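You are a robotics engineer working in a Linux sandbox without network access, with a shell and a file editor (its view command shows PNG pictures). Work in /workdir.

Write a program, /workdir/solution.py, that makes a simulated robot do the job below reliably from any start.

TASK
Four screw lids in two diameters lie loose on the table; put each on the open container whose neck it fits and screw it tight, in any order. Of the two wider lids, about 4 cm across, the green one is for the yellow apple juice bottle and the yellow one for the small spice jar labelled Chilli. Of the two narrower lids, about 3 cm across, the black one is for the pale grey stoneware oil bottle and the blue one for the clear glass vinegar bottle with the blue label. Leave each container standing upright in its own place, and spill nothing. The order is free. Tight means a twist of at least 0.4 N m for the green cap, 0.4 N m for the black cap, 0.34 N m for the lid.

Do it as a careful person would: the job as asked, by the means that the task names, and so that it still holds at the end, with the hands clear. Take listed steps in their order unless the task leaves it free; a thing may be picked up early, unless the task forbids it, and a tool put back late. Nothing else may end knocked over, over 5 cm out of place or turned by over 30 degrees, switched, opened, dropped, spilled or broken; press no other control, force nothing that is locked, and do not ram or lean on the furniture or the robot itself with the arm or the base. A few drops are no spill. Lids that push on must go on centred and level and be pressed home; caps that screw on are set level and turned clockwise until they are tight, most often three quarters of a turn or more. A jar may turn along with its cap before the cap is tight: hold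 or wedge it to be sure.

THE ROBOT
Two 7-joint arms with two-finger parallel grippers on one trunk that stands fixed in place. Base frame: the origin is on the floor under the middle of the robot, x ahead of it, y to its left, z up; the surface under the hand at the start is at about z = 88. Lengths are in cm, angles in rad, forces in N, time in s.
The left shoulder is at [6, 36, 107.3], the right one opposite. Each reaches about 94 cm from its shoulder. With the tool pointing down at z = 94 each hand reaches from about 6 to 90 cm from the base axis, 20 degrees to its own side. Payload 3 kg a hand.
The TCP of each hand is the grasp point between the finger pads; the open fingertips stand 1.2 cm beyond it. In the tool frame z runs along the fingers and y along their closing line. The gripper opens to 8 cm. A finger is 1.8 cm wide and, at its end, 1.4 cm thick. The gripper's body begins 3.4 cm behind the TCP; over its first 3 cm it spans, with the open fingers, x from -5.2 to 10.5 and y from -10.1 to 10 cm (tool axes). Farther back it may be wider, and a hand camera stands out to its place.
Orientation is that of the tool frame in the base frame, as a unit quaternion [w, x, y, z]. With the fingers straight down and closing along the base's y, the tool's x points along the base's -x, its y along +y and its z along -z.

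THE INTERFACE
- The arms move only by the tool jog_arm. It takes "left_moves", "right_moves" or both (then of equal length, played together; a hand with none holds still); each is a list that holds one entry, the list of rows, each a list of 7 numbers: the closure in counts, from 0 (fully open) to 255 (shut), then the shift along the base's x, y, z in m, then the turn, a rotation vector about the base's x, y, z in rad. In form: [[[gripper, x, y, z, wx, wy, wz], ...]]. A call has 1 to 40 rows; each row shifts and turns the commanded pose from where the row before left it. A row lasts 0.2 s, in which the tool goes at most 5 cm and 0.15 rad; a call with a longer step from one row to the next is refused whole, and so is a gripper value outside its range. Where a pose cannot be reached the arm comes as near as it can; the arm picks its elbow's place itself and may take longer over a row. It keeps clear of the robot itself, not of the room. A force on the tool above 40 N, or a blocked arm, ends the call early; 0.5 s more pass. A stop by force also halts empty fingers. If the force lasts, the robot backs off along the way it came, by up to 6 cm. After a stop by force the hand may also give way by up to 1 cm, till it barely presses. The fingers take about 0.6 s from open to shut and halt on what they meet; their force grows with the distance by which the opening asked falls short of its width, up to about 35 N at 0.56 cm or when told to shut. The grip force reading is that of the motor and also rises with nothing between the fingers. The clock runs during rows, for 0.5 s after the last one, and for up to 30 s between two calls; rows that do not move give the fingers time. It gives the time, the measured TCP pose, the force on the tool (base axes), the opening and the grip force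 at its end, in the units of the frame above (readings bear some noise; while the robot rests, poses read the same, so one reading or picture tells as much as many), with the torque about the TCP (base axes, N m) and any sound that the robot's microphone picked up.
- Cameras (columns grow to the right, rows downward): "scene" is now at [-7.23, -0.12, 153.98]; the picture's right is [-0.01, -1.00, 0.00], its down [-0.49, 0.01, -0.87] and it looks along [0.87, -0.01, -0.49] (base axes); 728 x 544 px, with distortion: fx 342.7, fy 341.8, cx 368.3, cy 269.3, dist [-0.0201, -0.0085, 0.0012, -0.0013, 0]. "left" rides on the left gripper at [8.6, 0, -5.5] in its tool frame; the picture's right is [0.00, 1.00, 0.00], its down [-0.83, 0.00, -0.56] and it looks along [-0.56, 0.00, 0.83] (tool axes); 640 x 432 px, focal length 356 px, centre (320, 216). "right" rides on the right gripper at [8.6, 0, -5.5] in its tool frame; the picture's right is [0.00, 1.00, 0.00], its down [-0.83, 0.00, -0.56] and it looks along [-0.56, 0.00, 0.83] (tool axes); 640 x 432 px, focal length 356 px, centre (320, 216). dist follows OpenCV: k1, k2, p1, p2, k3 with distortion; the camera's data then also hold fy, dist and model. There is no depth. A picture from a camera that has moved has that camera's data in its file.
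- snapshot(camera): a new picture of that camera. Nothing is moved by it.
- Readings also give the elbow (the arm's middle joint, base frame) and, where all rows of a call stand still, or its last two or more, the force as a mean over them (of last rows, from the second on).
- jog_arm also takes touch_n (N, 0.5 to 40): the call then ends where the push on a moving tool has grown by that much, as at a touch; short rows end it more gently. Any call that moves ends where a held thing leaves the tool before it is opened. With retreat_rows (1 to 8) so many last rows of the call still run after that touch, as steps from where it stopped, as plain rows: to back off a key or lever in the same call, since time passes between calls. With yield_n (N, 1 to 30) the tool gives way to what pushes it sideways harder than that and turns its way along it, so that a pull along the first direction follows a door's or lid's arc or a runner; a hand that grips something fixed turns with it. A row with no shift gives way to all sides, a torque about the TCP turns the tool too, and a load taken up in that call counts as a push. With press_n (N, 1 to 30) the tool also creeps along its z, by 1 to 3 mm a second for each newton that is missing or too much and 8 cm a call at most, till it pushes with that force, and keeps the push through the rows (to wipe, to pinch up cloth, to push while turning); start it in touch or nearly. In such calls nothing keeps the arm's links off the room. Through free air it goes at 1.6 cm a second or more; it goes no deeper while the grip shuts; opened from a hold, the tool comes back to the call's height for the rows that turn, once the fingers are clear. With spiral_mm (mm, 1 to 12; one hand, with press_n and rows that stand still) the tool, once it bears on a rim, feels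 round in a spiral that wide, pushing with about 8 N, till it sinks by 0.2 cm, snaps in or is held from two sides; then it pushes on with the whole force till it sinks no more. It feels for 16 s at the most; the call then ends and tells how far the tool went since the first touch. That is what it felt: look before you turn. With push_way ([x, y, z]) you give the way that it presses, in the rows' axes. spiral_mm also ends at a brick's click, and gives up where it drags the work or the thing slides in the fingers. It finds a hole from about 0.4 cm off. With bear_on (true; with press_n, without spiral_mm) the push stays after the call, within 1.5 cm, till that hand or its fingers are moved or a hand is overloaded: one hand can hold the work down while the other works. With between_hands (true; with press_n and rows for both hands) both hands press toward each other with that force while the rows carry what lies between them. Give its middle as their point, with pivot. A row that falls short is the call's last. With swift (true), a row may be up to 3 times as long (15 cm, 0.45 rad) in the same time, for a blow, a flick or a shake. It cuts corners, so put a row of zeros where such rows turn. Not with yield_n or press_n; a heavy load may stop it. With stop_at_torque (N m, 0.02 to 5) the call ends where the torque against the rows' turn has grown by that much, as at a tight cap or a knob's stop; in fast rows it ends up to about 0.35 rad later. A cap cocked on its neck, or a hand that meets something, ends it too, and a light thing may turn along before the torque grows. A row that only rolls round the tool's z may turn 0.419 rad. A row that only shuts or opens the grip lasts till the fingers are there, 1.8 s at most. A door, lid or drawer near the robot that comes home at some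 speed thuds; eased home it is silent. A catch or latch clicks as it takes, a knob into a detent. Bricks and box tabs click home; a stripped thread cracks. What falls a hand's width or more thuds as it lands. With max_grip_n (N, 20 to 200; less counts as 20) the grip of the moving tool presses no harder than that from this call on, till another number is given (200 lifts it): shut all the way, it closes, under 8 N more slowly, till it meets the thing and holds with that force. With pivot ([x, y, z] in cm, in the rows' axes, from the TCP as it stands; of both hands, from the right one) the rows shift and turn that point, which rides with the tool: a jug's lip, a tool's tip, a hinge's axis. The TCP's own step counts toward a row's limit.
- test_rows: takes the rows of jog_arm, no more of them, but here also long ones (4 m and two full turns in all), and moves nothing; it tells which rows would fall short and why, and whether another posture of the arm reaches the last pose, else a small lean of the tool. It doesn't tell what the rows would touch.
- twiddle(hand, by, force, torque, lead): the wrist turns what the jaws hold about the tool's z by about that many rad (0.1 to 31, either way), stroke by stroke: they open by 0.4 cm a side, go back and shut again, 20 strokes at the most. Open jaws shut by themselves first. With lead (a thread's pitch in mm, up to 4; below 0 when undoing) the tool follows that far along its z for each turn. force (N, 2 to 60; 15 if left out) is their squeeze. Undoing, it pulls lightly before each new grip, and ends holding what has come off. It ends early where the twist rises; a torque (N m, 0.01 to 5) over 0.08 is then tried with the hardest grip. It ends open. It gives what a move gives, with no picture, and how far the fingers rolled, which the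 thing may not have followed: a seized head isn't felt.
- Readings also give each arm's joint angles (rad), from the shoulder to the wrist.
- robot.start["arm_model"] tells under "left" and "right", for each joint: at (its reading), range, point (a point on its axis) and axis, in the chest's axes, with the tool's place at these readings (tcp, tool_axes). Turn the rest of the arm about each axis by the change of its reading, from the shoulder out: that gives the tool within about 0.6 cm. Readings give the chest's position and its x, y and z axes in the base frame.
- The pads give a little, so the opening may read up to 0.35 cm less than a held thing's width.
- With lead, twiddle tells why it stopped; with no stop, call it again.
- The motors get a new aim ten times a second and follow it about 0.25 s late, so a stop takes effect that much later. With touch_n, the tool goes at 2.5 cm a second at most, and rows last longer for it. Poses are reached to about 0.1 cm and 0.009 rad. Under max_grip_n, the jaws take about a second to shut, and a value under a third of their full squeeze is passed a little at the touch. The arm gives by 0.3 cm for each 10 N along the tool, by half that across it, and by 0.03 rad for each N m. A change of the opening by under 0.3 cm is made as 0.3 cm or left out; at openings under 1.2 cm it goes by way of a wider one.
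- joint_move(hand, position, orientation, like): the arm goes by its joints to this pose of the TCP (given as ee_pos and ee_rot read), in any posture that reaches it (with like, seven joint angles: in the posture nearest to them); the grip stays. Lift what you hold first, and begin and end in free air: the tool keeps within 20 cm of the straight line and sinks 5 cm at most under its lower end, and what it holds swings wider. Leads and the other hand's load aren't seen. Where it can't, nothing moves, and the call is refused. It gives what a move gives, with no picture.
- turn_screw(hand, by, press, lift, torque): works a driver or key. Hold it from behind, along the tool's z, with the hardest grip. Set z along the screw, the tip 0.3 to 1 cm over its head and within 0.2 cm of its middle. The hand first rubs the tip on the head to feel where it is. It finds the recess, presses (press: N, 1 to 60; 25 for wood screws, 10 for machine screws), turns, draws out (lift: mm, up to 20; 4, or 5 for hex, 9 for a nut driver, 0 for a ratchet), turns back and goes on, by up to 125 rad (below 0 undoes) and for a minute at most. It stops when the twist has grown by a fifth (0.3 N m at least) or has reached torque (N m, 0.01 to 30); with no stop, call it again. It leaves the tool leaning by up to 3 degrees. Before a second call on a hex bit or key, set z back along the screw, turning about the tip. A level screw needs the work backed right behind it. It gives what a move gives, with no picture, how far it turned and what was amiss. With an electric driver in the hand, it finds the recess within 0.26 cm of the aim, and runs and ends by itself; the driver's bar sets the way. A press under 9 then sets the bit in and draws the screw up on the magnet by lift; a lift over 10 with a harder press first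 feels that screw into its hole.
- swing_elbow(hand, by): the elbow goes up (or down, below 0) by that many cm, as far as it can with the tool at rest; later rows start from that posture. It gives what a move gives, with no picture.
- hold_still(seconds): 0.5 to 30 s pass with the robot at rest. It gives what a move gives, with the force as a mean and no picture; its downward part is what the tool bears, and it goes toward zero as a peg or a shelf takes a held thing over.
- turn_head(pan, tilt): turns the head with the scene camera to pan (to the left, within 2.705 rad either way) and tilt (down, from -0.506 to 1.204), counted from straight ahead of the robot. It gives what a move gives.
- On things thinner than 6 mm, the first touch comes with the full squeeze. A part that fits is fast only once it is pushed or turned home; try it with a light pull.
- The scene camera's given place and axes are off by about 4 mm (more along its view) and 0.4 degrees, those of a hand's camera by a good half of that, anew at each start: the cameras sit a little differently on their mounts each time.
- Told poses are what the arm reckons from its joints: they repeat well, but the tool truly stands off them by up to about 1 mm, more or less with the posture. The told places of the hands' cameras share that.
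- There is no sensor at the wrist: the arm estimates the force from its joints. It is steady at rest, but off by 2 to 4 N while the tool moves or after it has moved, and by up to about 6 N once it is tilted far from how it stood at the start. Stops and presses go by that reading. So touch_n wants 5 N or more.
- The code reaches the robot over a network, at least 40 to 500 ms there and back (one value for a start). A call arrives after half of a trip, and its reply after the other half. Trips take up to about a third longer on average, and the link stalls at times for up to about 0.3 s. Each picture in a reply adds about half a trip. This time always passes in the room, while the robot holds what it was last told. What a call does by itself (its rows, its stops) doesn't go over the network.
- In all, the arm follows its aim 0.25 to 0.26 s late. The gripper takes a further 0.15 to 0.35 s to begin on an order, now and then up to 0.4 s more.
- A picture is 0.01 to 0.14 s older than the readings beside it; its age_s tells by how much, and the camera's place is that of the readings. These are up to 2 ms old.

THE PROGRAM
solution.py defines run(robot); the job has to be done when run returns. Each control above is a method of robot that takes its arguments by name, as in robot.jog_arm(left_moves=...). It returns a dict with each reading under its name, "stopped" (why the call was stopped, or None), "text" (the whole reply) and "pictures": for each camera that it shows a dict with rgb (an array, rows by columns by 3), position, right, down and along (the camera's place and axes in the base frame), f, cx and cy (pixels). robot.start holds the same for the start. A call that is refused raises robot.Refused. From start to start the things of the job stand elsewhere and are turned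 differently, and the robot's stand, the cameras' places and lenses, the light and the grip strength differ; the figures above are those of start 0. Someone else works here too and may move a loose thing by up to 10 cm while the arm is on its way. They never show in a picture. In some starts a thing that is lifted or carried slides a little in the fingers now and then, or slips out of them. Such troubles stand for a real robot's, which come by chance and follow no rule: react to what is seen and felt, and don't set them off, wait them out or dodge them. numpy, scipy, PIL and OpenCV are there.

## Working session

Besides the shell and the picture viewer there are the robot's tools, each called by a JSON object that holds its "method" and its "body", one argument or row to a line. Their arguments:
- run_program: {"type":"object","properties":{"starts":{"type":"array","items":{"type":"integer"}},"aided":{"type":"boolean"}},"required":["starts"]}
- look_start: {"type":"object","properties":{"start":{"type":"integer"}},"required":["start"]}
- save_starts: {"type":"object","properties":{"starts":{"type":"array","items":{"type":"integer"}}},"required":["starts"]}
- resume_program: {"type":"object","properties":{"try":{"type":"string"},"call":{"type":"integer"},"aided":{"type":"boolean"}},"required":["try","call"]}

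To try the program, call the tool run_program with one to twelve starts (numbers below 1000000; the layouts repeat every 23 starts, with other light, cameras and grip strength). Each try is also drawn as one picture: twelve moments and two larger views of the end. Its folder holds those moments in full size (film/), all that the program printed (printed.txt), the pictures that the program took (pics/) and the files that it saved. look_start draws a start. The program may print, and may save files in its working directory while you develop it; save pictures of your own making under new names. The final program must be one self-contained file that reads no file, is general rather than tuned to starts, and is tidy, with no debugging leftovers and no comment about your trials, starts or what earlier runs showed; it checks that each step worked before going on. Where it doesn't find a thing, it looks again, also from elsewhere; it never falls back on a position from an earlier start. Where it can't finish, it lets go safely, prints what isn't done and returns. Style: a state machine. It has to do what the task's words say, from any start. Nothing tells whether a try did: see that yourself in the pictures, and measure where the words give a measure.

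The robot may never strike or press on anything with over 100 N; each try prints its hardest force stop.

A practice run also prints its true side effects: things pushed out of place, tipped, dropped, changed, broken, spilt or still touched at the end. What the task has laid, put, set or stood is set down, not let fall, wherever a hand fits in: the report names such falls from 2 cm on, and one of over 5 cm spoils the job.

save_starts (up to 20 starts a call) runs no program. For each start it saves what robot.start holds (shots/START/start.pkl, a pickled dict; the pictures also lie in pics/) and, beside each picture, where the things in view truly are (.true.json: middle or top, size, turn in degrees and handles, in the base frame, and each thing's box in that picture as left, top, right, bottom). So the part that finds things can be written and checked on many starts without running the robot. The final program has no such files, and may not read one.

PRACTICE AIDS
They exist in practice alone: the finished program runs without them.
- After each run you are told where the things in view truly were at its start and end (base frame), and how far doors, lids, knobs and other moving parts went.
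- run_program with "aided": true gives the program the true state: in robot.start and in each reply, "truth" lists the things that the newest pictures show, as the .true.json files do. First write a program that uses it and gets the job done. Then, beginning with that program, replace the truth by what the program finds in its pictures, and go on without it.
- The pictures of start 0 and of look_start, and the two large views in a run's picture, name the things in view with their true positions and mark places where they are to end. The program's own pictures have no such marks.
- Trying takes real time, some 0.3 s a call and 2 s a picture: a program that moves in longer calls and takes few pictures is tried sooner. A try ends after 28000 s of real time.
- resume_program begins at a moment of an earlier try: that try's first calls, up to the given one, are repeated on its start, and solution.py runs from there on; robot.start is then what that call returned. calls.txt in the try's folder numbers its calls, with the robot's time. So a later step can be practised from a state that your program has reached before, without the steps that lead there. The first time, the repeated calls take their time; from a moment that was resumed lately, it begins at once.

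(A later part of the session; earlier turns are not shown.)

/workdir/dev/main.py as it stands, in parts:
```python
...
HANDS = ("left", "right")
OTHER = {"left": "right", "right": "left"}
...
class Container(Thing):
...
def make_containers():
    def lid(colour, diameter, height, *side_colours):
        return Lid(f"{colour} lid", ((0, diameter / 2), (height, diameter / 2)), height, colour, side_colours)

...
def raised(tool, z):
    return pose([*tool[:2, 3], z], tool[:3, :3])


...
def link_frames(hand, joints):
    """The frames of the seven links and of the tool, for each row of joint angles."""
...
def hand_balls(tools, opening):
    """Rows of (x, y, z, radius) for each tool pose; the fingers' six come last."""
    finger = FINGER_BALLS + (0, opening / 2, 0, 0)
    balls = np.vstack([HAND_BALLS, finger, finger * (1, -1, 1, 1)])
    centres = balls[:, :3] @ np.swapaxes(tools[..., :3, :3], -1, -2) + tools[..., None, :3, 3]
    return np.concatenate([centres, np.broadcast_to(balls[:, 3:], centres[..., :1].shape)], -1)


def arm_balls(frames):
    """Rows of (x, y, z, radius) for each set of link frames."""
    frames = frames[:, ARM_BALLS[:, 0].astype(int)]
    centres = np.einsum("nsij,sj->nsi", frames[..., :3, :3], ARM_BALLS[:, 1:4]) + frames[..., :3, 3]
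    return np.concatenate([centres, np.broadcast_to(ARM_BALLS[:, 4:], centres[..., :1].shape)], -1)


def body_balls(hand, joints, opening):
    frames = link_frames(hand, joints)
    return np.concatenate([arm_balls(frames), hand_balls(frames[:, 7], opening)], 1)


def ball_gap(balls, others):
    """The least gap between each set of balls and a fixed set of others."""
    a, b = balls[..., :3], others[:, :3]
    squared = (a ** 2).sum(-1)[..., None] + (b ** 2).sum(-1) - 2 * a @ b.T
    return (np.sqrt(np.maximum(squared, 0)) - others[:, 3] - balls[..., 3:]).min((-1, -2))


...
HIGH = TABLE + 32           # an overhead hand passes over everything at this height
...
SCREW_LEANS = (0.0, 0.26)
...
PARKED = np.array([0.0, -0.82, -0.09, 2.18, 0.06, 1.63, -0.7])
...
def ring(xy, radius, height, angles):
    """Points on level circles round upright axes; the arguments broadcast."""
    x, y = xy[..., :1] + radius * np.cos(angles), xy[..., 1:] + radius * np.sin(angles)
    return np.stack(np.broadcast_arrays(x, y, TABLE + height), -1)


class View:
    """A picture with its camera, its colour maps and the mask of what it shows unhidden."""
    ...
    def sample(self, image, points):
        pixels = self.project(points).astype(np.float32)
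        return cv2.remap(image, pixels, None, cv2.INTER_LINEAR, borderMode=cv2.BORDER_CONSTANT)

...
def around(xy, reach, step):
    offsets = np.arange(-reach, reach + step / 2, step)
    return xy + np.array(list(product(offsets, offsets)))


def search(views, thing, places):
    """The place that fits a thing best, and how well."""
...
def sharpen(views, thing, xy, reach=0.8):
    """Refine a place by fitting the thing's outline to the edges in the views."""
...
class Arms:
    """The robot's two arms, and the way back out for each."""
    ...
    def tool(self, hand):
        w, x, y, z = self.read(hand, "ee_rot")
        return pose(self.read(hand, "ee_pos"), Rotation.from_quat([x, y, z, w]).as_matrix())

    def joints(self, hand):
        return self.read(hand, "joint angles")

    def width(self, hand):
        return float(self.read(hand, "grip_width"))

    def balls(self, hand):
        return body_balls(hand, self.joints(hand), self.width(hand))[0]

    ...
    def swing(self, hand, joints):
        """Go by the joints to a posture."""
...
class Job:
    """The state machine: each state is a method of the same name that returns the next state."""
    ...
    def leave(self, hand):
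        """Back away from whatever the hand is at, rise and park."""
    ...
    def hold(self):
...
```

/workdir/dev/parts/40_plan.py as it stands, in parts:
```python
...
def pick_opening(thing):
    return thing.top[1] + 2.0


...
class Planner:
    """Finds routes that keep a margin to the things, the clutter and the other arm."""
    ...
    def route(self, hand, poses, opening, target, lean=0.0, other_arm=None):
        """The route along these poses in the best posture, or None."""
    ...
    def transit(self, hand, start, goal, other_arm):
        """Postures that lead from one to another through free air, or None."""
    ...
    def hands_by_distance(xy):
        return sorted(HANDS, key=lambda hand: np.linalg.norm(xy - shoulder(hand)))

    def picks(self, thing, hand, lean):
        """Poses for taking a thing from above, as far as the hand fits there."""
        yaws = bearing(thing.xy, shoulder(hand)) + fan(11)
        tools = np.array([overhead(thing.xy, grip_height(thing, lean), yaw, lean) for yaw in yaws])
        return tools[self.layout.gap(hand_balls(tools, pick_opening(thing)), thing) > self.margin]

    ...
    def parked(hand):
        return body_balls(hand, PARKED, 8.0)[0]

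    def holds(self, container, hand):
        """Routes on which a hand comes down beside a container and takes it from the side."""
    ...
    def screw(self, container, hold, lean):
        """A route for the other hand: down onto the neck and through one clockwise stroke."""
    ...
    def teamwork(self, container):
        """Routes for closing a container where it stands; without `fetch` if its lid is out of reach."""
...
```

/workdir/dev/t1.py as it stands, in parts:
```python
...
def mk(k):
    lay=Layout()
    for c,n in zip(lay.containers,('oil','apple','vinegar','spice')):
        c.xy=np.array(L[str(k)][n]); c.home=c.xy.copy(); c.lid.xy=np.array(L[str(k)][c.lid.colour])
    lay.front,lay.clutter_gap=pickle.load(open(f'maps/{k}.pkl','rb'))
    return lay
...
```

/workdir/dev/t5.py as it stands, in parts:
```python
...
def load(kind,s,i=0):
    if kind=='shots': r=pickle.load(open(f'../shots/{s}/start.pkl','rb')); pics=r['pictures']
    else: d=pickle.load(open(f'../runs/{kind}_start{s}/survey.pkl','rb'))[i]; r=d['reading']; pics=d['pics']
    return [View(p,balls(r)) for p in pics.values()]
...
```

```bash
cd /workdir; cat > dev/lg.py <<'E'
import sys,re
f=sys.argv[1]; a=int(sys.argv[2]); b=int(sys.argv[3]) if len(sys.argv)>3 else 10**6; n=0
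for l in open(f'/workdir/runs/{f}/log.txt'):
    if l[0]!=' ': n=int(l.split()[0])
    if a<=n<=b:
        l=l.rstrip()
        if len(sys.argv)<5: l=re.sub(r' Q\[.*','',l)
        print(re.sub(r' +',' ',l).replace(', ',',').replace('jog_a ','')[:210])
E
python3 dev/lg.py 013_start3 225 257 | grep -v "^ [a-z]* .*xx" | tail -42
```

```text
225 t549 carry joint l -> [61.64,28.53,120.01] F[-1.6,0.0,-2.2] T0.04 w5.41/0.0 
226 t552 carry l g83 n8 d[-0.04 -0.03 -5.76] w-0.00 -> [61.56,28.51,114.25] F[-3.0,-0.4,0.1] T0.15 w5.41/0.0 
227 snap left carry:apple
228 t555 carry:apple l g83 n6 d[-0.06 -0.11 -4. ] w-0.00 -> [61.48,28.4,110.23] F[-1.5,1.7,-1.0] T0.17 w5.41/0.0 
229 t557 carry:apple l g83 n6 d[ 0.02 0. -2.48] w0.01 -> [61.48,28.38,107.75] F[-1.2,1.0,-1.1] T0.15 w5.41/0.1 
230 t559 carry:apple l g255 n3 d[0. 0. 0.] w0.00 -> [61.49,28.39,107.75] F[-1.4,1.2,-1.1] T0.15 w3.3/32.9 
231 t561 carry:apple l g255 n4 d[0.01 0.01 0.9 ] w-0.00 -> [61.54,28.36,108.64] F[-1.3,1.6,-6.1] T-0.01 w3.3/33.2 
 apple [61.6,28.4,98.8] tilt 0 yaw -22.0
232 t569 carry:apple l g255 n38 d[ 6.46 -24.36 0.01] w-0.00 -> [67.76,3.99,108.61] F[-1.6,-1.3,-7.2] T0.15 w3.3/32.5 
 apple [67.8,4.0,98.8] tilt 0 yaw -21.0
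233 t575 carry:apple l g255 n23 d[-14.76 0.01 0.04] w-0.00 -> [53.02,4.01,108.69] F[-1.1,0.3,-6.1] T0.04 w3.3/33.3 
 apple [53.1,4.0,98.8] tilt 0 yaw -21.0
234 t577 carry:apple l g255 n5 d[-0.02 -0.01 -0.94] w-0.00 -> [53.0,3.98,107.76] F[-1.5,0.2,-3.8] T0.15 w3.3/33.2 
 apple [53.1,4.0,97.9] tilt 0 yaw -22.0
235 t579 carry:apple l g83 n3 d[0. 0. 0.] w0.00 -> [53.01,3.96,107.76] F[-1.3,0.0,0.3] T0.2 w5.39/0.1 
236 t582 survey l g83 n10 d[ 0. 0. 12.24] w0.00 -> [53.0,4.0,119.96] F[-0.8,0.3,0.1] T0.04 w5.39/0.2 
237 t584 survey joint l -> [49.87,21.51,122.8] F[-1.0,0.4,-1.9] T0.06 w5.39/0.0 
238 t586 survey joint l -> [36.14,38.23,131.88] F[-1.9,-0.9,-1.0] T0.24 w5.39/0.0 
239 snap scene survey
240 snap left survey
241 snap right survey
242 t591 fetch r g64 n3 d[0. 0. 0.] w0.00 -> [36.13,-38.22,131.87] F[-0.9,-1.3,-2.4] T-0.04 w5.97/0.0 
243 t593 fetch joint r -> [56.22,-15.65,132.42] F[-0.2,-0.8,-0.2] T0.01 w5.97/0.0 
244 t595 fetch joint r -> [49.97,24.78,119.99] F[0.7,-1.8,0.0] T0.05 w5.97/0.1 
245 t602 fetch r g64 n28 d[ 0.06 -0.01 -23.75] w0.00 -> [50.04,24.73,96.26] F[-0.3,-0.6,0.3] T0.16 w5.97/0.0 
246 snap right fetch:green
247 t605 fetch:green r g64 n6 d[-0.11 0.2 -4.02] w0.00 -> [49.94,24.99,92.23] F[-0.4,0.5,-0.4] T0.1 w5.97/0.1 
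248 t607 fetch:green r g64 n6 d[-0.01 -0.06 -2.49] w0.00 -> [49.95,24.93,89.76] F[0.9,-1.5,-1.7] T0.13 w5.97/0.2 
249 t609 fetch:green r g255 n3 d[0. 0. 0.] w0.00 -> [49.94,24.93,89.78] F[0.9,-1.5,-1.7] T0.12 w3.84/33.0 
250 t615 fetch:green r g255 n22 d[ 0. 0. 30.22] w0.00 -> [49.98,24.89,119.96] F[-0.2,-0.4,0.1] T-0.08 w3.84/32.7 
 green [50.0,24.9,119.0] tilt 0 yaw -90.0
251 t618 fetch:green joint r -> [55.99,-15.15,132.7] F[0.6,0.0,-0.9] T0.11 w3.84/32.9 
 green [55.9,-15.0,131.7] tilt 7 yaw -116.0
252 t621 fetch:green joint r -> [36.16,-38.18,131.88] F[1.6,-1.0,-0.9] T-0.14 w3.84/32.9 
 green [36.2,-38.2,130.9] tilt 4 yaw -138.0
253 t623 hold l g0 n3 d[0. 0. 0.] w0.00 -> [36.18,38.21,131.88] F[-2.6,0.8,-0.2] T0.1 w7.99/0.1 
254 t625 hold joint l -> [46.81,32.04,124.7] F[-2.0,0.9,-3.2] T-0.07 w7.99/0.1 
255 t627 hold joint l -> [45.78,2.42,121.97] F[-0.3,3.8,-1.9] T-0.1 w7.99/0.0 
256 t634 hold l g0 n30 d[ 0.02 0.08 -25.67] w0.00 -> [45.82,2.56,96.16] F[-1.2,2.2,-1.1] T0.11 w7.99/0.0 
257 snap left hold:apple
```

```bash
cd /workdir; python3 dev/lg.py 013_start7 17 30 q;  python3 dev/lg.py 013_start13 211 230 q; python3 dev/lg.py 013_start1 196 240 | grep -v survey | head -30
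```

```text
17 t40 fetch:green r g255 n22 d[ 0. 0. 30.31] w0.00 -> [44.67,25.07,119.93] F[-0.7,0.2,0.3] T0.04 w3.87/27.7 Q[0.8,0.6,0.4,0.9,-0.5,1.6,1.5]
 green [44.9,25.0,119.0] tilt 0 yaw -90.0
18 t43 fetch:green joint r -> [51.91,-10.39,133.0] F[-1.0,0.6,0.3] T0.2 w3.87/26.7 Q[0.4,-0.1,0.2,1.5,-0.2,1.6,0.4]
 green [52.1,-10.5,132.1] tilt 13 yaw -63.0
19 t46 fetch:green joint r -> [36.1,-38.24,131.9] F[-1.8,0.3,0.2] T0.06 w3.87/26.8 Q[0.0,-0.8,-0.1,2.2,0.1,1.6,-0.7]
 green [36.3,-38.1,131.0] tilt 4 yaw -36.0
20 t47 hold l g0 n3 d[0. 0. 0.] w0.00 -> [36.11,38.19,131.91] F[1.3,-0.6,-1.0] T-0.02 w8.0/0.0 Q[0.0,-0.8,-0.1,2.2,0.1,1.6,-0.7]
21 joint_move REFUSED it found no way there; nothing moved
211 t466 hold:spice r g0 n2 d[-0.25 0.05 -0.12] w-0.00 -> [45.68,2.17,93.71] F[-0.9,-1.5,1.0] T0.11 w8.0/0.0 Q[0.3,0.9,1.0,2.0,-1.8,2.3,-0.6]
212 t469 hold:spice r g0 n14 d[ 5.61 -4.52 -0.01] w-0.00 -> [51.2,-2.39,93.7] F[-2.4,0.1,1.5] T0.07 w8.0/0.0 Q[0.2,0.9,1.0,2.1,-1.9,2.2,-0.6]
213 t472 hold:spice r g255 n3 d[0. 0. 0.] w0.00 -> [51.2,-2.38,93.71] F[-2.7,0.1,1.7] T0.11 w4.21/39.1 Q[0.2,0.9,1.0,2.1,-1.9,2.2,-0.6]
214 t473 seat joint l -> [40.65,41.79,133.93] F[0.8,0.8,0.7] T0.05 w3.83/39.0 | [51.21,-2.39,93.71] F[-2.9,-0.1,1.4] T0.13 Q[-0.7,-0.3,0.5,1.6,-0.1,2.2,-1.3]
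 yellow [40.2,42.2,133.3] tilt 41 yaw -121.0
215 joint_move REFUSED it found no way there; nothing moved
197 t488 fetch r g89 n3 d[0. 0. 0.] w0.00 -> [36.1,-38.17,131.8] F[0.5,-0.4,-1.3] T0.21 w5.22/0.0 
198 t490 fetch joint r -> [44.95,-29.26,127.35] F[-2.4,0.8,0.8] T0.03 w5.22/0.0 
199 t493 fetch joint r -> [50.38,-17.69,119.96] F[-1.0,-1.6,1.2] T-0.14 w5.22/0.1 
200 t500 fetch r g89 n28 d[ -0.01 -0.04 -23.91] w0.00 -> [50.4,-17.69,96.0] F[-0.8,-0.9,1.0] T0.11 w5.22/0.1 
201 snap right fetch:blue
202 t502 recover l g3 n3 d[0. 0. 0.] w0.00 -> [36.14,38.2,131.85] F[-0.6,1.1,-1.0] T-0.23 w7.92/0.0 
203 t504 recover r g25 n3 d[0. 0. 0.] w0.00 -> [50.4,-17.69,96.0] F[-0.7,-0.8,1.0] T0.11 w7.22/0.0 
210 t519 fetch r g89 n3 d[0. 0. 0.] w0.00 -> [36.2,-38.18,131.83] F[1.3,0.5,-0.8] T0.0 w5.22/0.0 
211 t522 fetch joint r -> [45.03,-29.19,127.3] F[-1.2,-1.2,0.5] T0.15 w5.22/0.0 
212 t525 fetch joint r -> [50.43,-17.72,119.94] F[-1.0,-1.0,0.7] T0.07 w5.22/0.1 
213 t531 fetch r g89 n28 d[ 0. -0.01 -23.89] w0.00 -> [50.4,-17.71,96.27] F[-1.3,0.6,0.8] T0.07 w5.22/0.1 
214 snap right fetch:blue
215 t533 recover l g0 n3 d[0. 0. 0.] w0.00 -> [36.14,38.2,131.85] F[-1.1,0.1,-0.2] T-0.16 w7.92/0.0 
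216 t535 recover r g25 n3 d[0. 0. 0.] w0.00 -> [50.4,-17.71,96.27] F[-1.2,0.9,-0.1] T0.06 w7.22/0.0 
223 t550 fetch r g89 n3 d[0. 0. 0.] w0.00 -> [36.11,-38.2,131.87] F[0.6,0.2,-1.4] T0.1 w5.22/0.0 
224 t552 fetch joint r -> [44.96,-29.23,127.34] F[-1.7,-0.8,0.5] T0.03 w5.22/0.1 
225 t555 fetch joint r -> [50.46,-17.7,120.01] F[-0.5,-0.4,0.6] T-0.08 w5.22/0.2 
226 t561 fetch r g89 n28 d[ -0.03 -0.03 -23.96] w0.00 -> [50.46,-17.7,95.98] F[-0.5,-0.8,1.0] T0.05 w5.22/0.0 
227 snap right fetch:blue
228 t563 recover l g0 n3 d[0. 0. 0.] w0.00 -> [36.14,38.2,131.85] F[-1.5,0.6,1.2] T-0.15 w7.92/0.1 
229 t565 recover r g25 n3 d[0. 0. 0.] w0.00 -> [50.44,-17.72,95.98] F[0.0,0.3,0.3] T0.14 w7.22/0.1 
236 t580 fetch r g89 n3 d[0. 0. 0.] w0.00 -> [36.15,-38.22,131.87] F[0.6,0.9,0.2] T-0.18 w5.22/0.0 
237 t583 fetch joint r -> [44.98,-29.27,127.36] F[-1.2,-1.2,0.5] T-0.01 w5.22/0.0 
238 t585 fetch joint r -> [50.48,-17.67,120.03] F[-0.7,-1.6,1.1] T-0.14 w5.22/0.0 
239 t592 fetch r g89 n28 d[ -0.05 -0.06 -23.98] w-0.00 -> [50.43,-17.67,96.0] F[-2.7,0.2,0.8] T-0.02 w5.22/0.1 
240 snap right fetch:blue
```

```bash
cd /workdir/dev; export OMP_NUM_THREADS=1 OPENBLAS_NUM_THREADS=1; cat > t9.py <<'E'
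from t1 import *
def show(hand,ps,oa):
    print(np.array(ps))
    for a,b in zip(ps,ps[1:]):
        J=np.linspace(a,b,6); F=link_frames(hand,J); B=body_balls(hand,J,8.)
        own=[ball_gap(hand_balls(F[i:i+1,7],8.),arm_balls(F)[i,:5])[0] for i in range(6)]
        print(np.c_[F[:,7,:3,3],ball_gap(B,oa),own,(np.hypot(B[...,0],B[...,1])-B[...,3]).min(1)])
lay=mk(7); c=lay.containers[1]
P=Planner(lay,1.4); tw=P.teamwork(c); h=tw.hold; print(h.hand,h.entry,h.poses[0][:3,3])
oa=P.parked('right'); show('left',P.transit('left',PARKED,h.entry,oa),oa)
lay=mk(13); c=lay.containers[3]
for o in lay.containers[:3]: o.capped=True; o.lid.xy=None
P=Planner(lay,1.4); tw=P.teamwork(c); h=tw.screw; print(h.hand,h.entry,h.poses[0][:3,3])
oa=body_balls('right',tw.hold.end,4.2)[0]; print(tw.hold.end); show('left',P.transit('left',PARKED,h.entry,oa),oa)
E
python3 t9.py
```

```text
left [ 1.35 -1.32 -0.86  2.58  2.28 -0.13  0.03] [ 45.62  23.36 122.  ]
[[ 0.   -0.82 -0.09  2.18  0.06  1.63 -0.7 ]
 [ 0.67 -1.07 -0.48  2.38  1.17  0.75 -0.34]
 [ 1.35 -1.32 -0.86  2.58  2.28 -0.13  0.03]]
[[ 36.14  38.2  131.87  49.53  29.73  26.71]
 [ 37.94  33.2  134.85  52.74  30.31  27.45]
 [ 38.75  29.74 138.98  52.46  31.55  28.29]
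 [ 39.18  28.35 143.27  52.73  33.46  29.22]
 [ 39.94  28.92 146.57  54.16  35.67  30.2 ]
 [ 41.55  30.7  147.92  57.63  34.96  31.2 ]]
[[ 41.55  30.7  147.92  57.63  34.96  31.2 ]
 [ 44.02  32.5  146.68  58.77  32.97  32.2 ]
 [ 46.78  33.1  142.76  59.8   29.73  33.16]
 [ 48.73  31.68 136.65  58.6   26.36  34.08]
 [ 48.65  28.19 129.31  55.28  23.06  34.93]
 [ 45.62  23.36 122.    52.03  20.08  35.69]]
left [-0.33  0.88  1.64  1.34 -0.65  1.85 -1.84] [ 51.6  -2.6 120. ]
[ 0.13  0.9   1.01  2.06 -1.95  2.21 -0.6 ]
[[ 0.   -0.82 -0.09  2.18  0.06  1.63 -0.7 ]
 [-0.73 -0.3   0.53  1.62 -0.11  2.21 -1.33]
 [-0.33  0.88  1.64  1.34 -0.65  1.85 -1.84]]
[[ 36.14  38.2  131.87  30.55  29.73  26.71]
 [ 36.8   38.53 132.64  29.61  29.64  22.69]
 [ 37.72  38.9  133.09  28.67  28.33  19.82]
 [ 38.78  39.5  133.34  27.85  26.1   18.5 ]
 [ 39.8   40.45 133.53  27.21  24.13  18.86]
 [ 40.63  41.86 133.8   26.79  22.47  20.66]]
[[ 40.63  41.86 133.8   26.79  22.47  20.66]
 [ 48.34  35.37 127.89  26.86  23.83  24.38]
 [ 53.04  26.22 122.55  26.63  25.27  28.  ]
 [ 54.56  15.74 119.01  18.3   26.91  29.74]
 [ 53.57   5.62 118.13  13.69  28.71  30.34]
 [ 51.6   -2.6  120.     9.71  30.64  30.66]]
```

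```bash
cd /workdir/dev; export OMP_NUM_THREADS=1 OPENBLAS_NUM_THREADS=1; cat > t10.py <<'E'
from t1 import *
out=[]
for k in range(23):
    lay=mk(k); P=Planner(lay,1.4)
    for c in lay.containers:
        tw=P.teamwork(c)
        if tw:
            for kind,r in (('hold',tw.hold),('screw',tw.screw),('fetch',tw.fetch)):
                if r: out.append((k,kind,r.hand,r.entry))
pickle.dump(out,open('entries.pkl','wb')); print(len(out))
E
python3 t10.py
cp ../solution.py aided1.py
cat > ../solution.py <<'E'
import sys; sys.path.insert(0,'/workdir/dev')
from main import *
import pickle
def run(robot):
    j=Job(robot); a=j.arms
    for h in HANDS: j.leave(h)
    res=[]
    def tr(h,q):
        q0=a.joints(h)
        try: a.swing(h,q); r='ok'
        except Setback as e: r=str(e)
        res.append((h,q0,q,a.joints(h),r)); return r=='ok'
    E=pickle.load(open('/workdir/dev/entries.pkl','rb'))
    for k,kind,h,q in [e for e in E if e[1]=='hold']+[e for e in E if e[1]=='screw'][::2]:
        if not tr(h,q):
            m=(q+PARKED)/2
            if tr(h,m): tr(h,q)
        if abs(a.joints(h)-PARKED).max()>0.3 and not tr(h,PARKED):
            tr(h,(a.joints(h)+PARKED)/2); tr(h,PARKED)
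    pickle.dump(res,open('res.pkl','wb')); print(len(res),sum(r[-1]!='ok' for r in res))
E
```

```text
186
```

{"method": "run_program", "body": {
  "starts": [7],
  "aided": true
}}

```text
start 7: the program ran to its end; ended at 765 s after 202 calls; force stops 0; side effects: none; picture: runs/014_start7/film.png
truly, at the start (base frame, cm): apple juice bottle middle [50.2, 17.3, 97.9], turned -87.0 degrees; stoneware oil bottle middle [59.0, 10.0, 98.6], turned -90.0 degrees; condiment bottle middle [46.6, -26.6, 99.6], turned -3.0 degrees; spice jar middle [52.1, -1.7, 93.0], turned 123.0 degrees; green cap middle [45.0, 25.0, 88.8], turned -90.0 degrees; black cap middle [45.0, 10.0, 88.8], turned -90.0 degrees; lid middle [45.0, -18.0, 88.9], turned -90.0 degrees; lid middle [45.0, -4.0, 88.9], turned -90.0 degrees
truly, at the end (base frame, cm): apple juice bottle middle [50.2, 17.3, 97.9], turned -87.0 degrees; stoneware oil bottle middle [59.0, 10.0, 98.6], turned -90.0 degrees; condiment bottle middle [46.6, -26.6, 99.6], turned -3.0 degrees; spice jar middle [52.1, -1.7, 93.0], turned 123.0 degrees
198 1
```

```bash
cd /workdir/dev; export OMP_NUM_THREADS=1 OPENBLAS_NUM_THREADS=1; cat > t9.py <<'E'
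from t1 import *
res=pickle.load(open('../runs/014_start7/res.pkl','rb'))
rows=[]
for h,q0,q,q1,r in res:
    oa=Planner.parked(OTHER[h]); J=np.linspace(q0,q,21); F=link_frames(h,J); P=F[:,7,:3,3]
    d=P[-1]-P[0]; u=np.clip((P-P[0])@d/(d@d+1e-9),0,1); dev=np.linalg.norm(P-P[0]-u[:,None]*d,axis=1).max()
    rows.append((r=='ok',dev,min(P[0,2],P[-1,2])-P[:,2].min(),ball_gap(body_balls(h,J,8.),oa).min(),abs(q1-q).max()))
    if r!='ok': print(h,q0,q,q1,r,np.array(rows[-1]))
rows=np.array(rows); ok=rows[rows[:,0]>0]
for i,n in enumerate(('dev','sink','gap','dq')): print(n,np.percentile(ok[:,i+1],[0,2,10,50,90,98,100]))
E
python3 t9.py
```

```text
left [-0.18 -0.28  0.8   2.27 -2.01  0.71 -0.76] [ 0.   -0.82 -0.09  2.18  0.06  1.63 -0.7 ] [-0.18 -0.28  0.8   2.27 -2.01  0.71 -0.76] joint_move was refused: it found no way there; nothing moved [ 0.   12.6   0.   30.74  2.07]
dev [ 0.66  1.11  3.05 10.63 22.39 27.38 32.8 ]
sink [0.   0.   0.   0.   0.   0.99 5.07]
gap [ 1.26  2.69  4.78 27.55 49.59 49.85 50.04]
dq [0.   0.   0.01 0.01 0.05 0.09 0.11]
```

```bash
cd /workdir/dev; export OMP_NUM_THREADS=1 OPENBLAS_NUM_THREADS=1; cat > data.py <<'E'
import glob,pickle,cv2,numpy as np
import main
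from main import *
np.set_printoptions(precision=2,suppress=True,linewidth=200)
class R:
    def __init__(s,r): s.start=r
def shots(pat,tags):
    for f in sorted(glob.glob(f'/workdir/runs/{pat}/shots.pkl')):
        d=f.rsplit('/',1)[0]
        for s in pickle.load(open(f,'rb')):
            if any(s['tag'].startswith(t) for t in tags):
                s['id']=f"{d.split('/')[-1].replace('_start','/')}/{s['n']}"; s['path']=f"{d}/p{s['n']:03d}.png"; s['arms']=Arms(R(s['reading'])); yield s
def pic(s): return dict(s['pic'],rgb=cv2.imread(s['path'])[...,::-1].copy())
def view(s): return View(pic(s),np.vstack([s['arms'].balls(h) for h in HANDS]))
def thing(k):
    for c in make_containers():
        if c.name.split()[0]==k: return c
        if c.lid.colour==k: return c.lid
def sheet(ims,path,cols=3,scale=0.66):
    ims=[cv2.resize(i,None,fx=scale,fy=scale,interpolation=cv2.INTER_AREA) for i in ims]
    while len(ims)%cols: ims.append(0*ims[0])
    cv2.imwrite(path,np.vstack([np.hstack(ims[i:i+cols]) for i in range(0,len(ims),cols)]))
E
cat > t11.py <<'E'
from data import *
bad=[]
for s in shots('01[1-9]*',('hold:','fetch:','carry:')):
    k=s['tag'].split(':')[1]; t=thing(k); v=view(s); tr=np.array(s['truth'][k]['centre'][:2])
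    xy,sc=search([v],t,around(tr+[.2,-.3],4,.5)); sh=sharpen([v],t,xy)
    d=tr-v.position[:2]; d/=np.linalg.norm(d); A=np.array([d,[-d[1],d[0]]])
    e=A@(sh-tr)
    if s['tag'][0]=='h' or sc<0.55 or np.linalg.norm(e)>0.4: print(s['id'],s['tag'],'%.2f'%sc,A@(xy-tr),e)
    if sc<0.45 or np.linalg.norm(e)>0.8: bad.append(cv2.imread(s['path']))
sheet(bad[:9],'../out/bad.png')
E
python3 t11.py
```

```text
011/4/24 hold:oil 0.79 [ 0.3  -0.01] [-0.56  0.09]
012/4/24 hold:oil 0.79 [0.54 0.05] [-0.06  0.26]
012/4/87 fetch:green 0.89 [-0.33  0.13] [-0.38 -0.15]
012/4/98 hold:apple 0.67 [ 1.34 -0.02] [0.66 0.03]
012/4/195 hold:vinegar 0.73 [0.28 0.23] [0.89 0.1 ]
012/4/286 hold:spice 0.83 [-0.12  0.26] [-0.26  0.06]
012/8/24 hold:oil 0.82 [ 0.36 -0.27] [-0.23 -0.16]
013/1/24 hold:oil 0.83 [0.2 0. ] [ 0.1  -0.06]
013/1/89 hold:apple 0.77 [1.3  0.01] [ 0.48 -0.05]
013/1/152 hold:spice 0.64 [ 0.21 -0.19] [ 0.84 -0.02]
013/1/201 fetch:blue 0.00 [ 3.53 -6.54] [ 3.62 -7.49]
013/1/214 fetch:blue 0.00 [ 3.51 -6.55] [ 3.51 -7.57]
013/1/227 fetch:blue 0.00 [ 3.53 -6.54] [ 3.58 -7.48]
013/1/240 fetch:blue 0.00 [ 3.58 -6.51] [ 3.7 -7.4]
013/11/24 hold:oil 0.82 [0.72 0.07] [ 0.24 -0.01]
013/11/83 hold:apple 0.70 [ 2.17 -0.21] [ 2.38 -0.61]
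013/13/24 hold:oil 0.83 [0.62 0.1 ] [0.17 0.01]
013/13/85 hold:apple 0.79 [0.93 0.16] [0.29 0.12]
013/13/145 hold:vinegar 0.82 [0.15 0.17] [0.62 0.06]
013/13/210 hold:spice 0.64 [-1.64 -0.05] [-0.44  0.07]
013/3/24 hold:vinegar 0.74 [ 0.06 -0.41] [ 0.29 -0.1 ]
013/3/93 hold:spice 0.70 [ 0.08 -0.21] [-0.   -0.03]
013/3/175 hold:oil 0.84 [ 0.5  -0.05] [-0.18 -0.08]
013/3/257 hold:apple 0.64 [ 0.88 -0.18] [ 0.18 -0.14]
013/8/24 hold:oil 0.83 [ 0.36 -0.27] [-0.24 -0.2 ]
013/8/84 hold:apple 0.46 [ 0.55 -0.46] [ 0.92 -0.2 ]
013/8/156 hold:vinegar 0.68 [-0.05 -0.13] [0.28 0.01]
013/8/232 hold:spice 0.70 [ 0.5  -0.09] [1.27 0.  ]
```

View /workdir/out/bad.png

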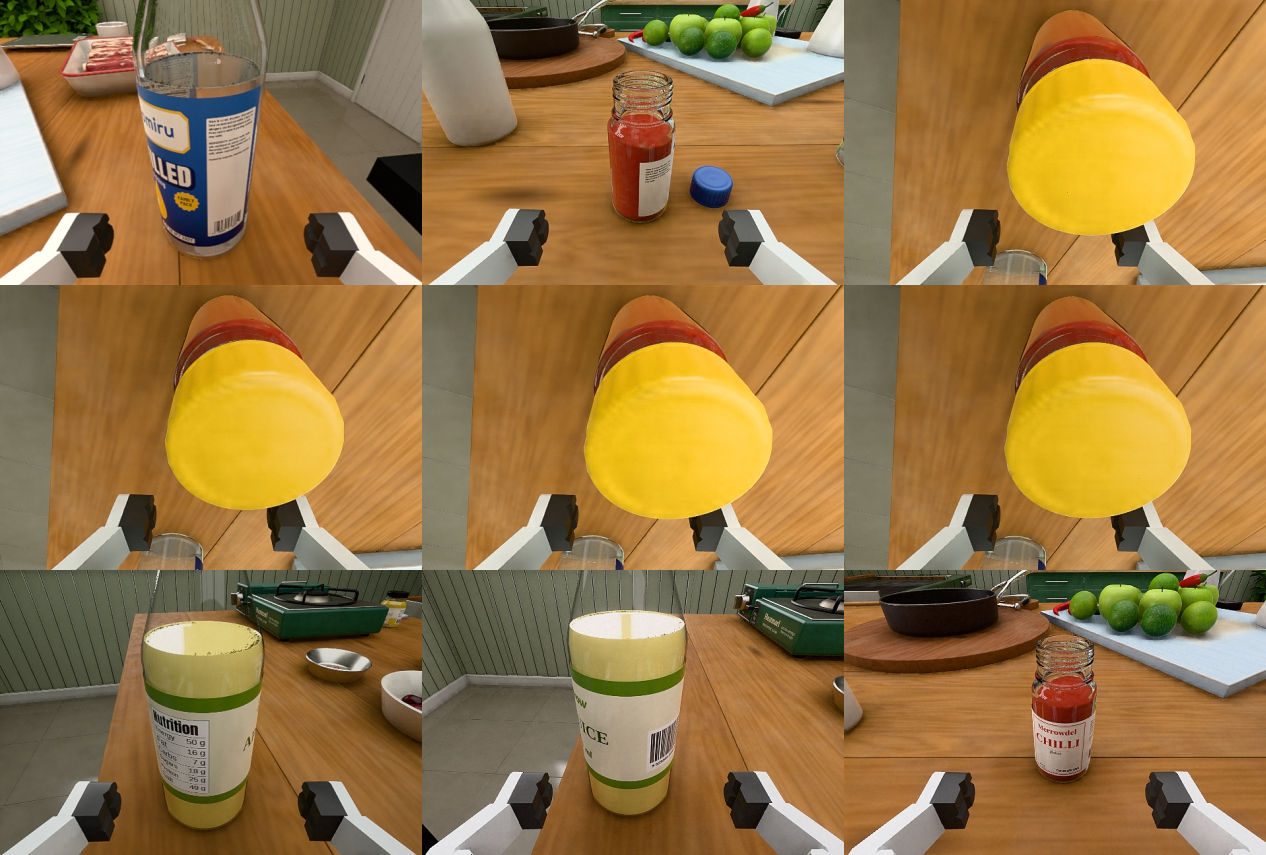

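```bash
cd /workdir/dev; export OMP_NUM_THREADS=1 OPENBLAS_NUM_THREADS=1; cat > t12.py <<'E'
from data import *
import collections
acc=collections.defaultdict(list)
H=np.arange(16,-1.5,-0.025)
for s in shots('01[1-9]*',('hold:',)):
    k=s['tag'].split(':')[1]; t=thing(k); v=view(s); tr=np.array(s['truth'][k]['centre'][:2])
    d=v.position[:2]-tr; f=np.arctan2(d[1],d[0]); D=np.linalg.norm(d)
    A=f+np.linspace(-.9,.9,50)
    near=v.sample(v.rgb,ring(tr,t.radius,H[:,None],A))
    R=np.arange(t.radius-1,t.radius+1,0.025)
    sil=[v.sample(v.rgb,ring(tr,R,H[:,None],f+sg*np.arccos(R/D))) for sg in (1,-1)]
    acc[k].append(np.hstack([near,sil[0][:,:80],sil[1][:,:80]]))
cols=[]
for k in ('oil','apple','vinegar','spice'):
    m=np.mean(acc[k],0); im=(np.hstack([acc[k][0][:,:50],acc[k][-1][:,:50],m])*255).astype('u1')[...,::-1].copy()
    for h in range(0,16): y=int((16-h)/.025); cv2.line(im,(95,y),(105,y),(0,0,255),1); cv2.putText(im,str(h),(106,y+4),0,0.4,(0,0,255))
    for x in (190,270): 
        for y in range(0,700,20): im[y:y+3,x]=(255,0,0)
    cols.append(im); print(k,len(acc[k]))
cv2.imwrite('../out/unwrap.png',np.hstack(cols))
E
python3 t12.py
```

```text
oil 8
apple 6
vinegar 4
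spice 5
```

View /workdir/out/unwrap.png

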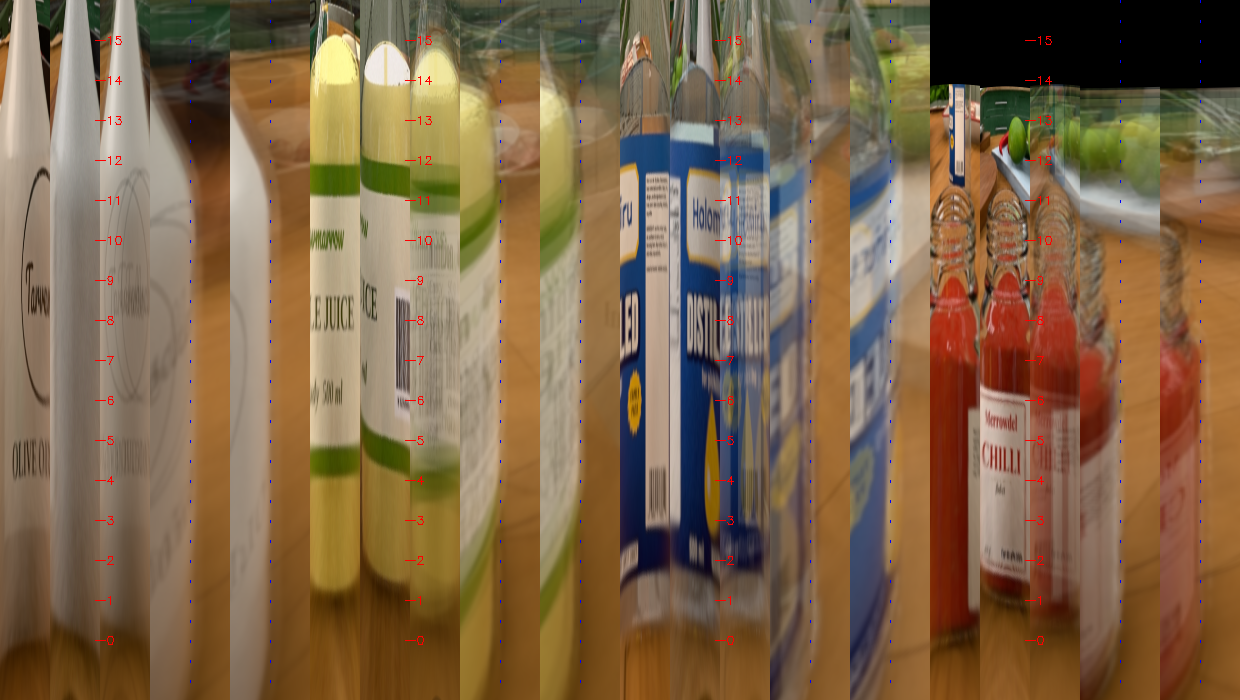

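```bash
cd /workdir/dev; export OMP_NUM_THREADS=1 OPENBLAS_NUM_THREADS=1; cat > t13.py <<'E'
from data import *
ims=[]
for k,c in ((0,'left'),(3,'right'),(7,'left'),(12,'right'),(25,'left'),(31,'right')):
    im=cv2.imread(f'../shots/{k}/pics/000_{c}.png')
    ims.append(cv2.resize(np.hstack([im[300:432,60:200],im[300:432,440:580]]),None,fx=2.3,fy=2.3,interpolation=cv2.INTER_CUBIC))
sheet(ims,'../out/fing.png',2,1)
E
python3 t13.py
```

```text
(no output)
```

View /workdir/out/fing.png

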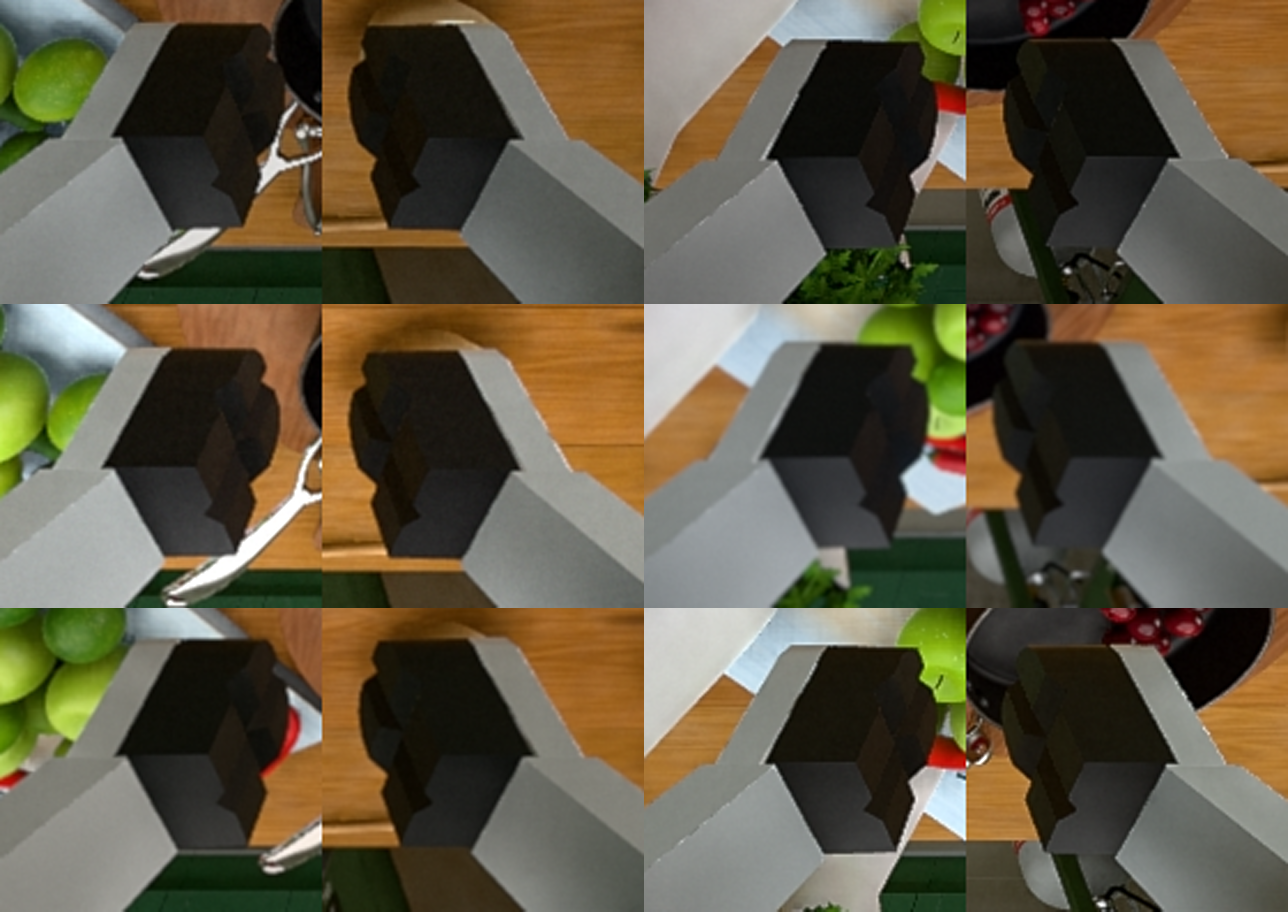

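```bash
cd /workdir/dev; export OMP_NUM_THREADS=1 OPENBLAS_NUM_THREADS=1; cat > cal.py <<'E'
from data import *
def mount_error(view, tool, opening, C=(0.9,0.9,-0.9)):
    part=np.linspace(0.2,1.5,8)[:,None]
    seam=np.vstack([part*(0,0,1),part*(-1,0,0)])+C+(0,opening/2,0)
    grey=np.log(view.rgb.mean(2)+0.05)
    shift=np.zeros(3)
    for step in (0.12,0.04,0.015):
        steps=step*np.arange(-8,9) if step>0.1 else step*np.arange(-4,5)
        shifts=shift+np.array(list(product(steps,repeat=3)))
        sc=0
        for side,out in product((1,-1),(1,-1)):
            pts=(seam+(0,out*max(step,0.05),0))*(1,side,1)-shifts[:,None]
            sc=sc+out*view.sample(grey,pts@tool[:3,:3].T+tool[:3,3])
        sc=np.tanh(sc/2).mean(1)
        shift=shifts[sc.argmax()]
    return shift,sc.max()
if __name__=='__main__':
    import time
    out=[]
    for k in range(40):
        d=pickle.load(open(f'../shots/{k}/start.pkl','rb')); a=Arms(R(d))
        for h in HANDS:
            v=View(d['pictures'][h],np.array([[0,0,0,1.]])); s,sc=mount_error(v,a.tool(h),a.width(h)); out.append([*s,sc])
    out=np.array(out); print(out.mean(0),out.std(0),out.min(0),out.max(0))
    print(out[:8])
E
time python3 cal.py
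```

```text
[ 0.   -0.   -0.45  0.79] [0.2  0.14 0.25 0.03] [-0.46 -0.32 -1.05  0.73] [0.4  0.4  0.14 0.85]
[[-0.16  0.14 -0.58  0.8 ]
 [ 0.   -0.08 -0.42  0.78]
 [ 0.16 -0.01 -0.38  0.75]
 [ 0.32 -0.04 -0.72  0.77]
 [-0.08  0.03 -0.26  0.81]
 [ 0.17 -0.15 -0.52  0.75]
 [ 0.04  0.   -0.34  0.83]
 [ 0.03 -0.04 -0.4   0.81]]
real	0m2.805s
user	0m2.744s
sys	0m0.080s
```

```bash
cd /workdir/dev; export OMP_NUM_THREADS=1 OPENBLAS_NUM_THREADS=1; cat > t14.py <<'E'
from cal import *
import collections
S=[(s,view(s)) for s in shots('013*',('hold:','fetch:','seat:'))]
for C in ((0.9,0.9,-0.45),(0.7,0.8,-0.6),(1.1,1.0,-0.3)):
    by=collections.defaultdict(list)
    for s,v in S:
        h=s['cam']; a=s['arms']; sh,sc=mount_error(v,a.tool(h),a.width(h),C)
        by[(s['id'].rsplit('/',1)[0],h)].append((a.width(h),*sh,sc,s['tag'][0]=='s'))
    D=[]
    for k,r in by.items():
        r=np.array(r); ref=r[r[:,0]>7.9]
        if len(ref): D+=[[*(x[:4]-ref[0,:4]),x[4]] for x in r]
    D=np.array(D)
    for lo,hi in((-.1,.1),(-3,-1.5),(-5,-3.5)):
        m=D[(D[:,0]>lo)&(D[:,0]<hi)]; print(C,len(m),np.median(m,0),m.std(0))
E
time python3 t14.py
```

```text
(0.9, 0.9, -0.45) 17 [0.   0.   0.   0.   0.77] [0.02 0.02 0.02 0.02 0.04]
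(0.9, 0.9, -0.45) 21 [-2.76  0.05 -0.01  0.02  0.76] [0.38 0.04 0.03 0.03 0.05]
(0.9, 0.9, -0.45) 14 [-4.88  0.05  0.   -0.04  0.77] [0.37 0.06 0.02 0.02 0.04]
(0.7, 0.8, -0.6) 17 [0.   0.   0.   0.   0.77] [0.02 0.02 0.02 0.02 0.04]
(0.7, 0.8, -0.6) 21 [-2.76  0.   -0.01  0.06  0.76] [0.38 0.04 0.03 0.03 0.05]
(0.7, 0.8, -0.6) 14 [-4.88 -0.12  0.    0.06  0.77] [0.37 0.07 0.02 0.03 0.04]
(1.1, 1.0, -0.3) 17 [0.   0.   0.   0.   0.78] [0.02 0.02 0.02 0.02 0.04]
(1.1, 1.0, -0.3) 21 [-2.76  0.11 -0.01 -0.02  0.77] [0.38 0.05 0.03 0.02 0.05]
(1.1, 1.0, -0.3) 14 [-4.88  0.16 -0.   -0.13  0.77] [0.37 0.05 0.02 0.02 0.03]
real	0m5.591s
user	0m5.260s
sys	0m0.355s
```

```bash
cd /workdir/dev; export OMP_NUM_THREADS=1 OPENBLAS_NUM_THREADS=1; sed -i 's/C=(0.9,0.9,-0.9)/C=(0.86,0.88,-0.48)/' cal.py; cat >> cal.py <<'E'
def cview(s):
    v=view(s); h=s['cam']
    if h!='scene':
        T=s['arms'].tool(h); v.position=v.position+T[:3,:3]@mount_error(v,T,s['arms'].width(h))[0]
    return v
E
python3 cal.py | head -1; sed -i 's/from data import/from cal import/; s/v=view(s)/v=cview(s)/' t12.py t11.py; python3 t12.py; python3 t11.py
```

```text
[-0.07 -0.   -0.01  0.79] [0.19 0.13 0.25 0.03] [-0.54 -0.32 -0.61  0.73] [0.34 0.38 0.56 0.85]
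oil 8
apple 6
vinegar 4
spice 5
011/4/24 hold:oil 0.79 [ 0.6  -0.02] [0.1  0.03]
012/4/24 hold:oil 0.80 [ 0.82 -0.04] [ 0.14 -0.01]
012/4/98 hold:apple 0.69 [ 1.21 -0.07] [ 0.37 -0.16]
012/4/195 hold:vinegar 0.77 [ 0.41 -0.06] [ 1.12 -0.13]
012/4/286 hold:spice 0.67 [-0.04 -0.09] [ 0.27 -0.04]
012/8/24 hold:oil 0.82 [ 0.39 -0.07] [ 0.05 -0.11]
013/1/24 hold:oil 0.83 [0.2 0. ] [ 0.1  -0.06]
013/1/89 hold:apple 0.78 [ 0.95 -0.06] [0.27 0.03]
013/1/152 hold:spice 0.71 [-1.1  -0.06] [-0.1   0.03]
013/1/201 fetch:blue 0.00 [ 3.53 -6.54] [ 2.61 -6.54]
013/1/214 fetch:blue 0.00 [ 3.52 -6.54] [ 2.51 -6.51]
013/1/227 fetch:blue 0.00 [ 3.54 -6.53] [ 2.57 -6.48]
013/1/240 fetch:blue 0.00 [ 3.55 -6.53] [ 2.65 -6.39]
013/11/24 hold:oil 0.82 [0.63 0.09] [ 0.2 -0. ]
013/11/83 hold:apple 0.70 [0.69 0.12] [0.3  0.05]
013/13/24 hold:oil 0.84 [0.53 0.12] [ 0.07 -0.01]
013/13/85 hold:apple 0.77 [ 0.56 -0.04] [0.27 0.1 ]
013/13/145 hold:vinegar 0.84 [ 0.35 -0.08] [ 0.38 -0.07]
013/13/210 hold:spice 0.64 [-1.48  0.08] [-0.29 -0.02]
013/3/24 hold:vinegar 0.74 [ 0.06 -0.41] [ 0.11 -0.1 ]
013/3/93 hold:spice 0.67 [-0.11 -0.09] [-0.13  0.05]
013/3/175 hold:oil 0.84 [0.62 0.14] [-0.1  -0.02]
013/3/257 hold:apple 0.64 [2.21 0.39] [ 2.3  -0.07]
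013/8/24 hold:oil 0.83 [ 0.39 -0.07] [ 0.04 -0.14]
013/8/84 hold:apple 0.45 [-0.02 -0.2 ] [0.4  0.03]
013/8/156 hold:vinegar 0.70 [ 0.13 -0.05] [0.43 0.  ]
013/8/232 hold:spice 0.66 [-1.7   0.03] [-0.93 -0.07]
```

View /workdir/out/unwrap.png

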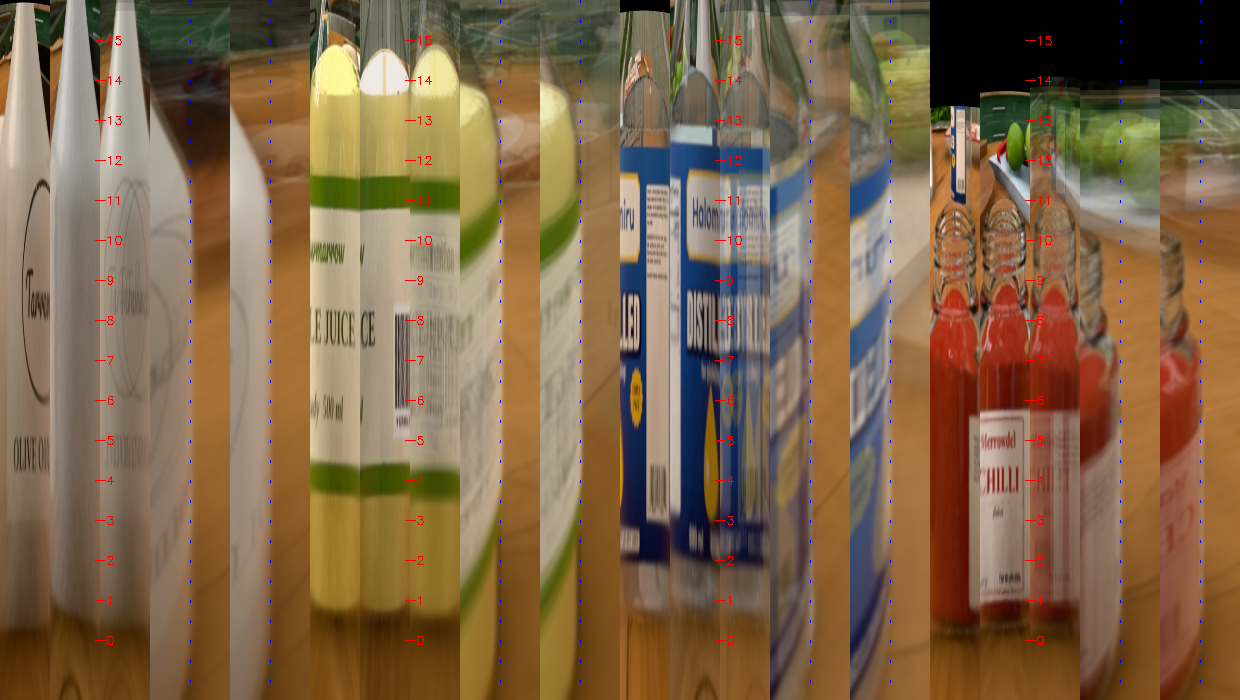

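```bash
cd /workdir/dev; export OMP_NUM_THREADS=1 OPENBLAS_NUM_THREADS=1; cat > t15.py <<'E'
from t1 import *
# how often can the lid be fetched with the holder already in place?
def first(P,c):
    any_tw=False
    for holder in P.hands_by_distance(c.xy):
        for hold in P.holds(c,holder):
            ob=body_balls(holder,hold.end,2*c.radius)[0]
            for lean in SCREW_LEANS:
                if not P.screw(c,hold,lean): continue
                any_tw=True
                for tool in P.picks(c.lid,OTHER[holder],lean):
                    if P.route(OTHER[holder],[raised(tool,HIGH),tool],pick_opening(c.lid),c.lid,lean,ob): return 'Y'
    return 'n' if any_tw else '-'
for k in map(int,sys.argv[1:]):
    lay=mk(k); P=Planner(lay,1.4); o=''
    for c in lay.containers:
        tw=P.teamwork(c); o+=first(P,c)+('F' if tw and tw.fetch else '.')+' '
    print(k,o,end='| ',flush=True)
E
(python3 t15.py 0 1 2 3 4 5 6 7 8 9 10 11 > /tmp/a.txt &  python3 t15.py 12 13 14 15 16 17 18 19 20 21 22 > /tmp/b.txt; wait); cat /tmp/a.txt /tmp/b.txt
```

```text
0 nF YF -. -. | 1 nF nF n. YF | 2 nF nF -. nF | 3 n. -. -. -. | 4 nF nF nF YF | 5 -. -. YF -. | 6 -. YF nF -. | 7 -. nF YF -. | 8 nF nF nF nF | 9 -. n. nF -. | 10 nF nF -. -. | 11 nF nF nF YF | 12 nF nF nF -. | 13 nF nF YF -. | 14 n. n. n. -. | 15 n. nF nF nF | 16 n. -. nF -. | 17 nF nF -. nF | 18 nF nF n. -. | 19 nF nF nF nF | 20 nF -. YF nF | 21 nF YF nF -. | 22 nF nF nF -. | 
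```

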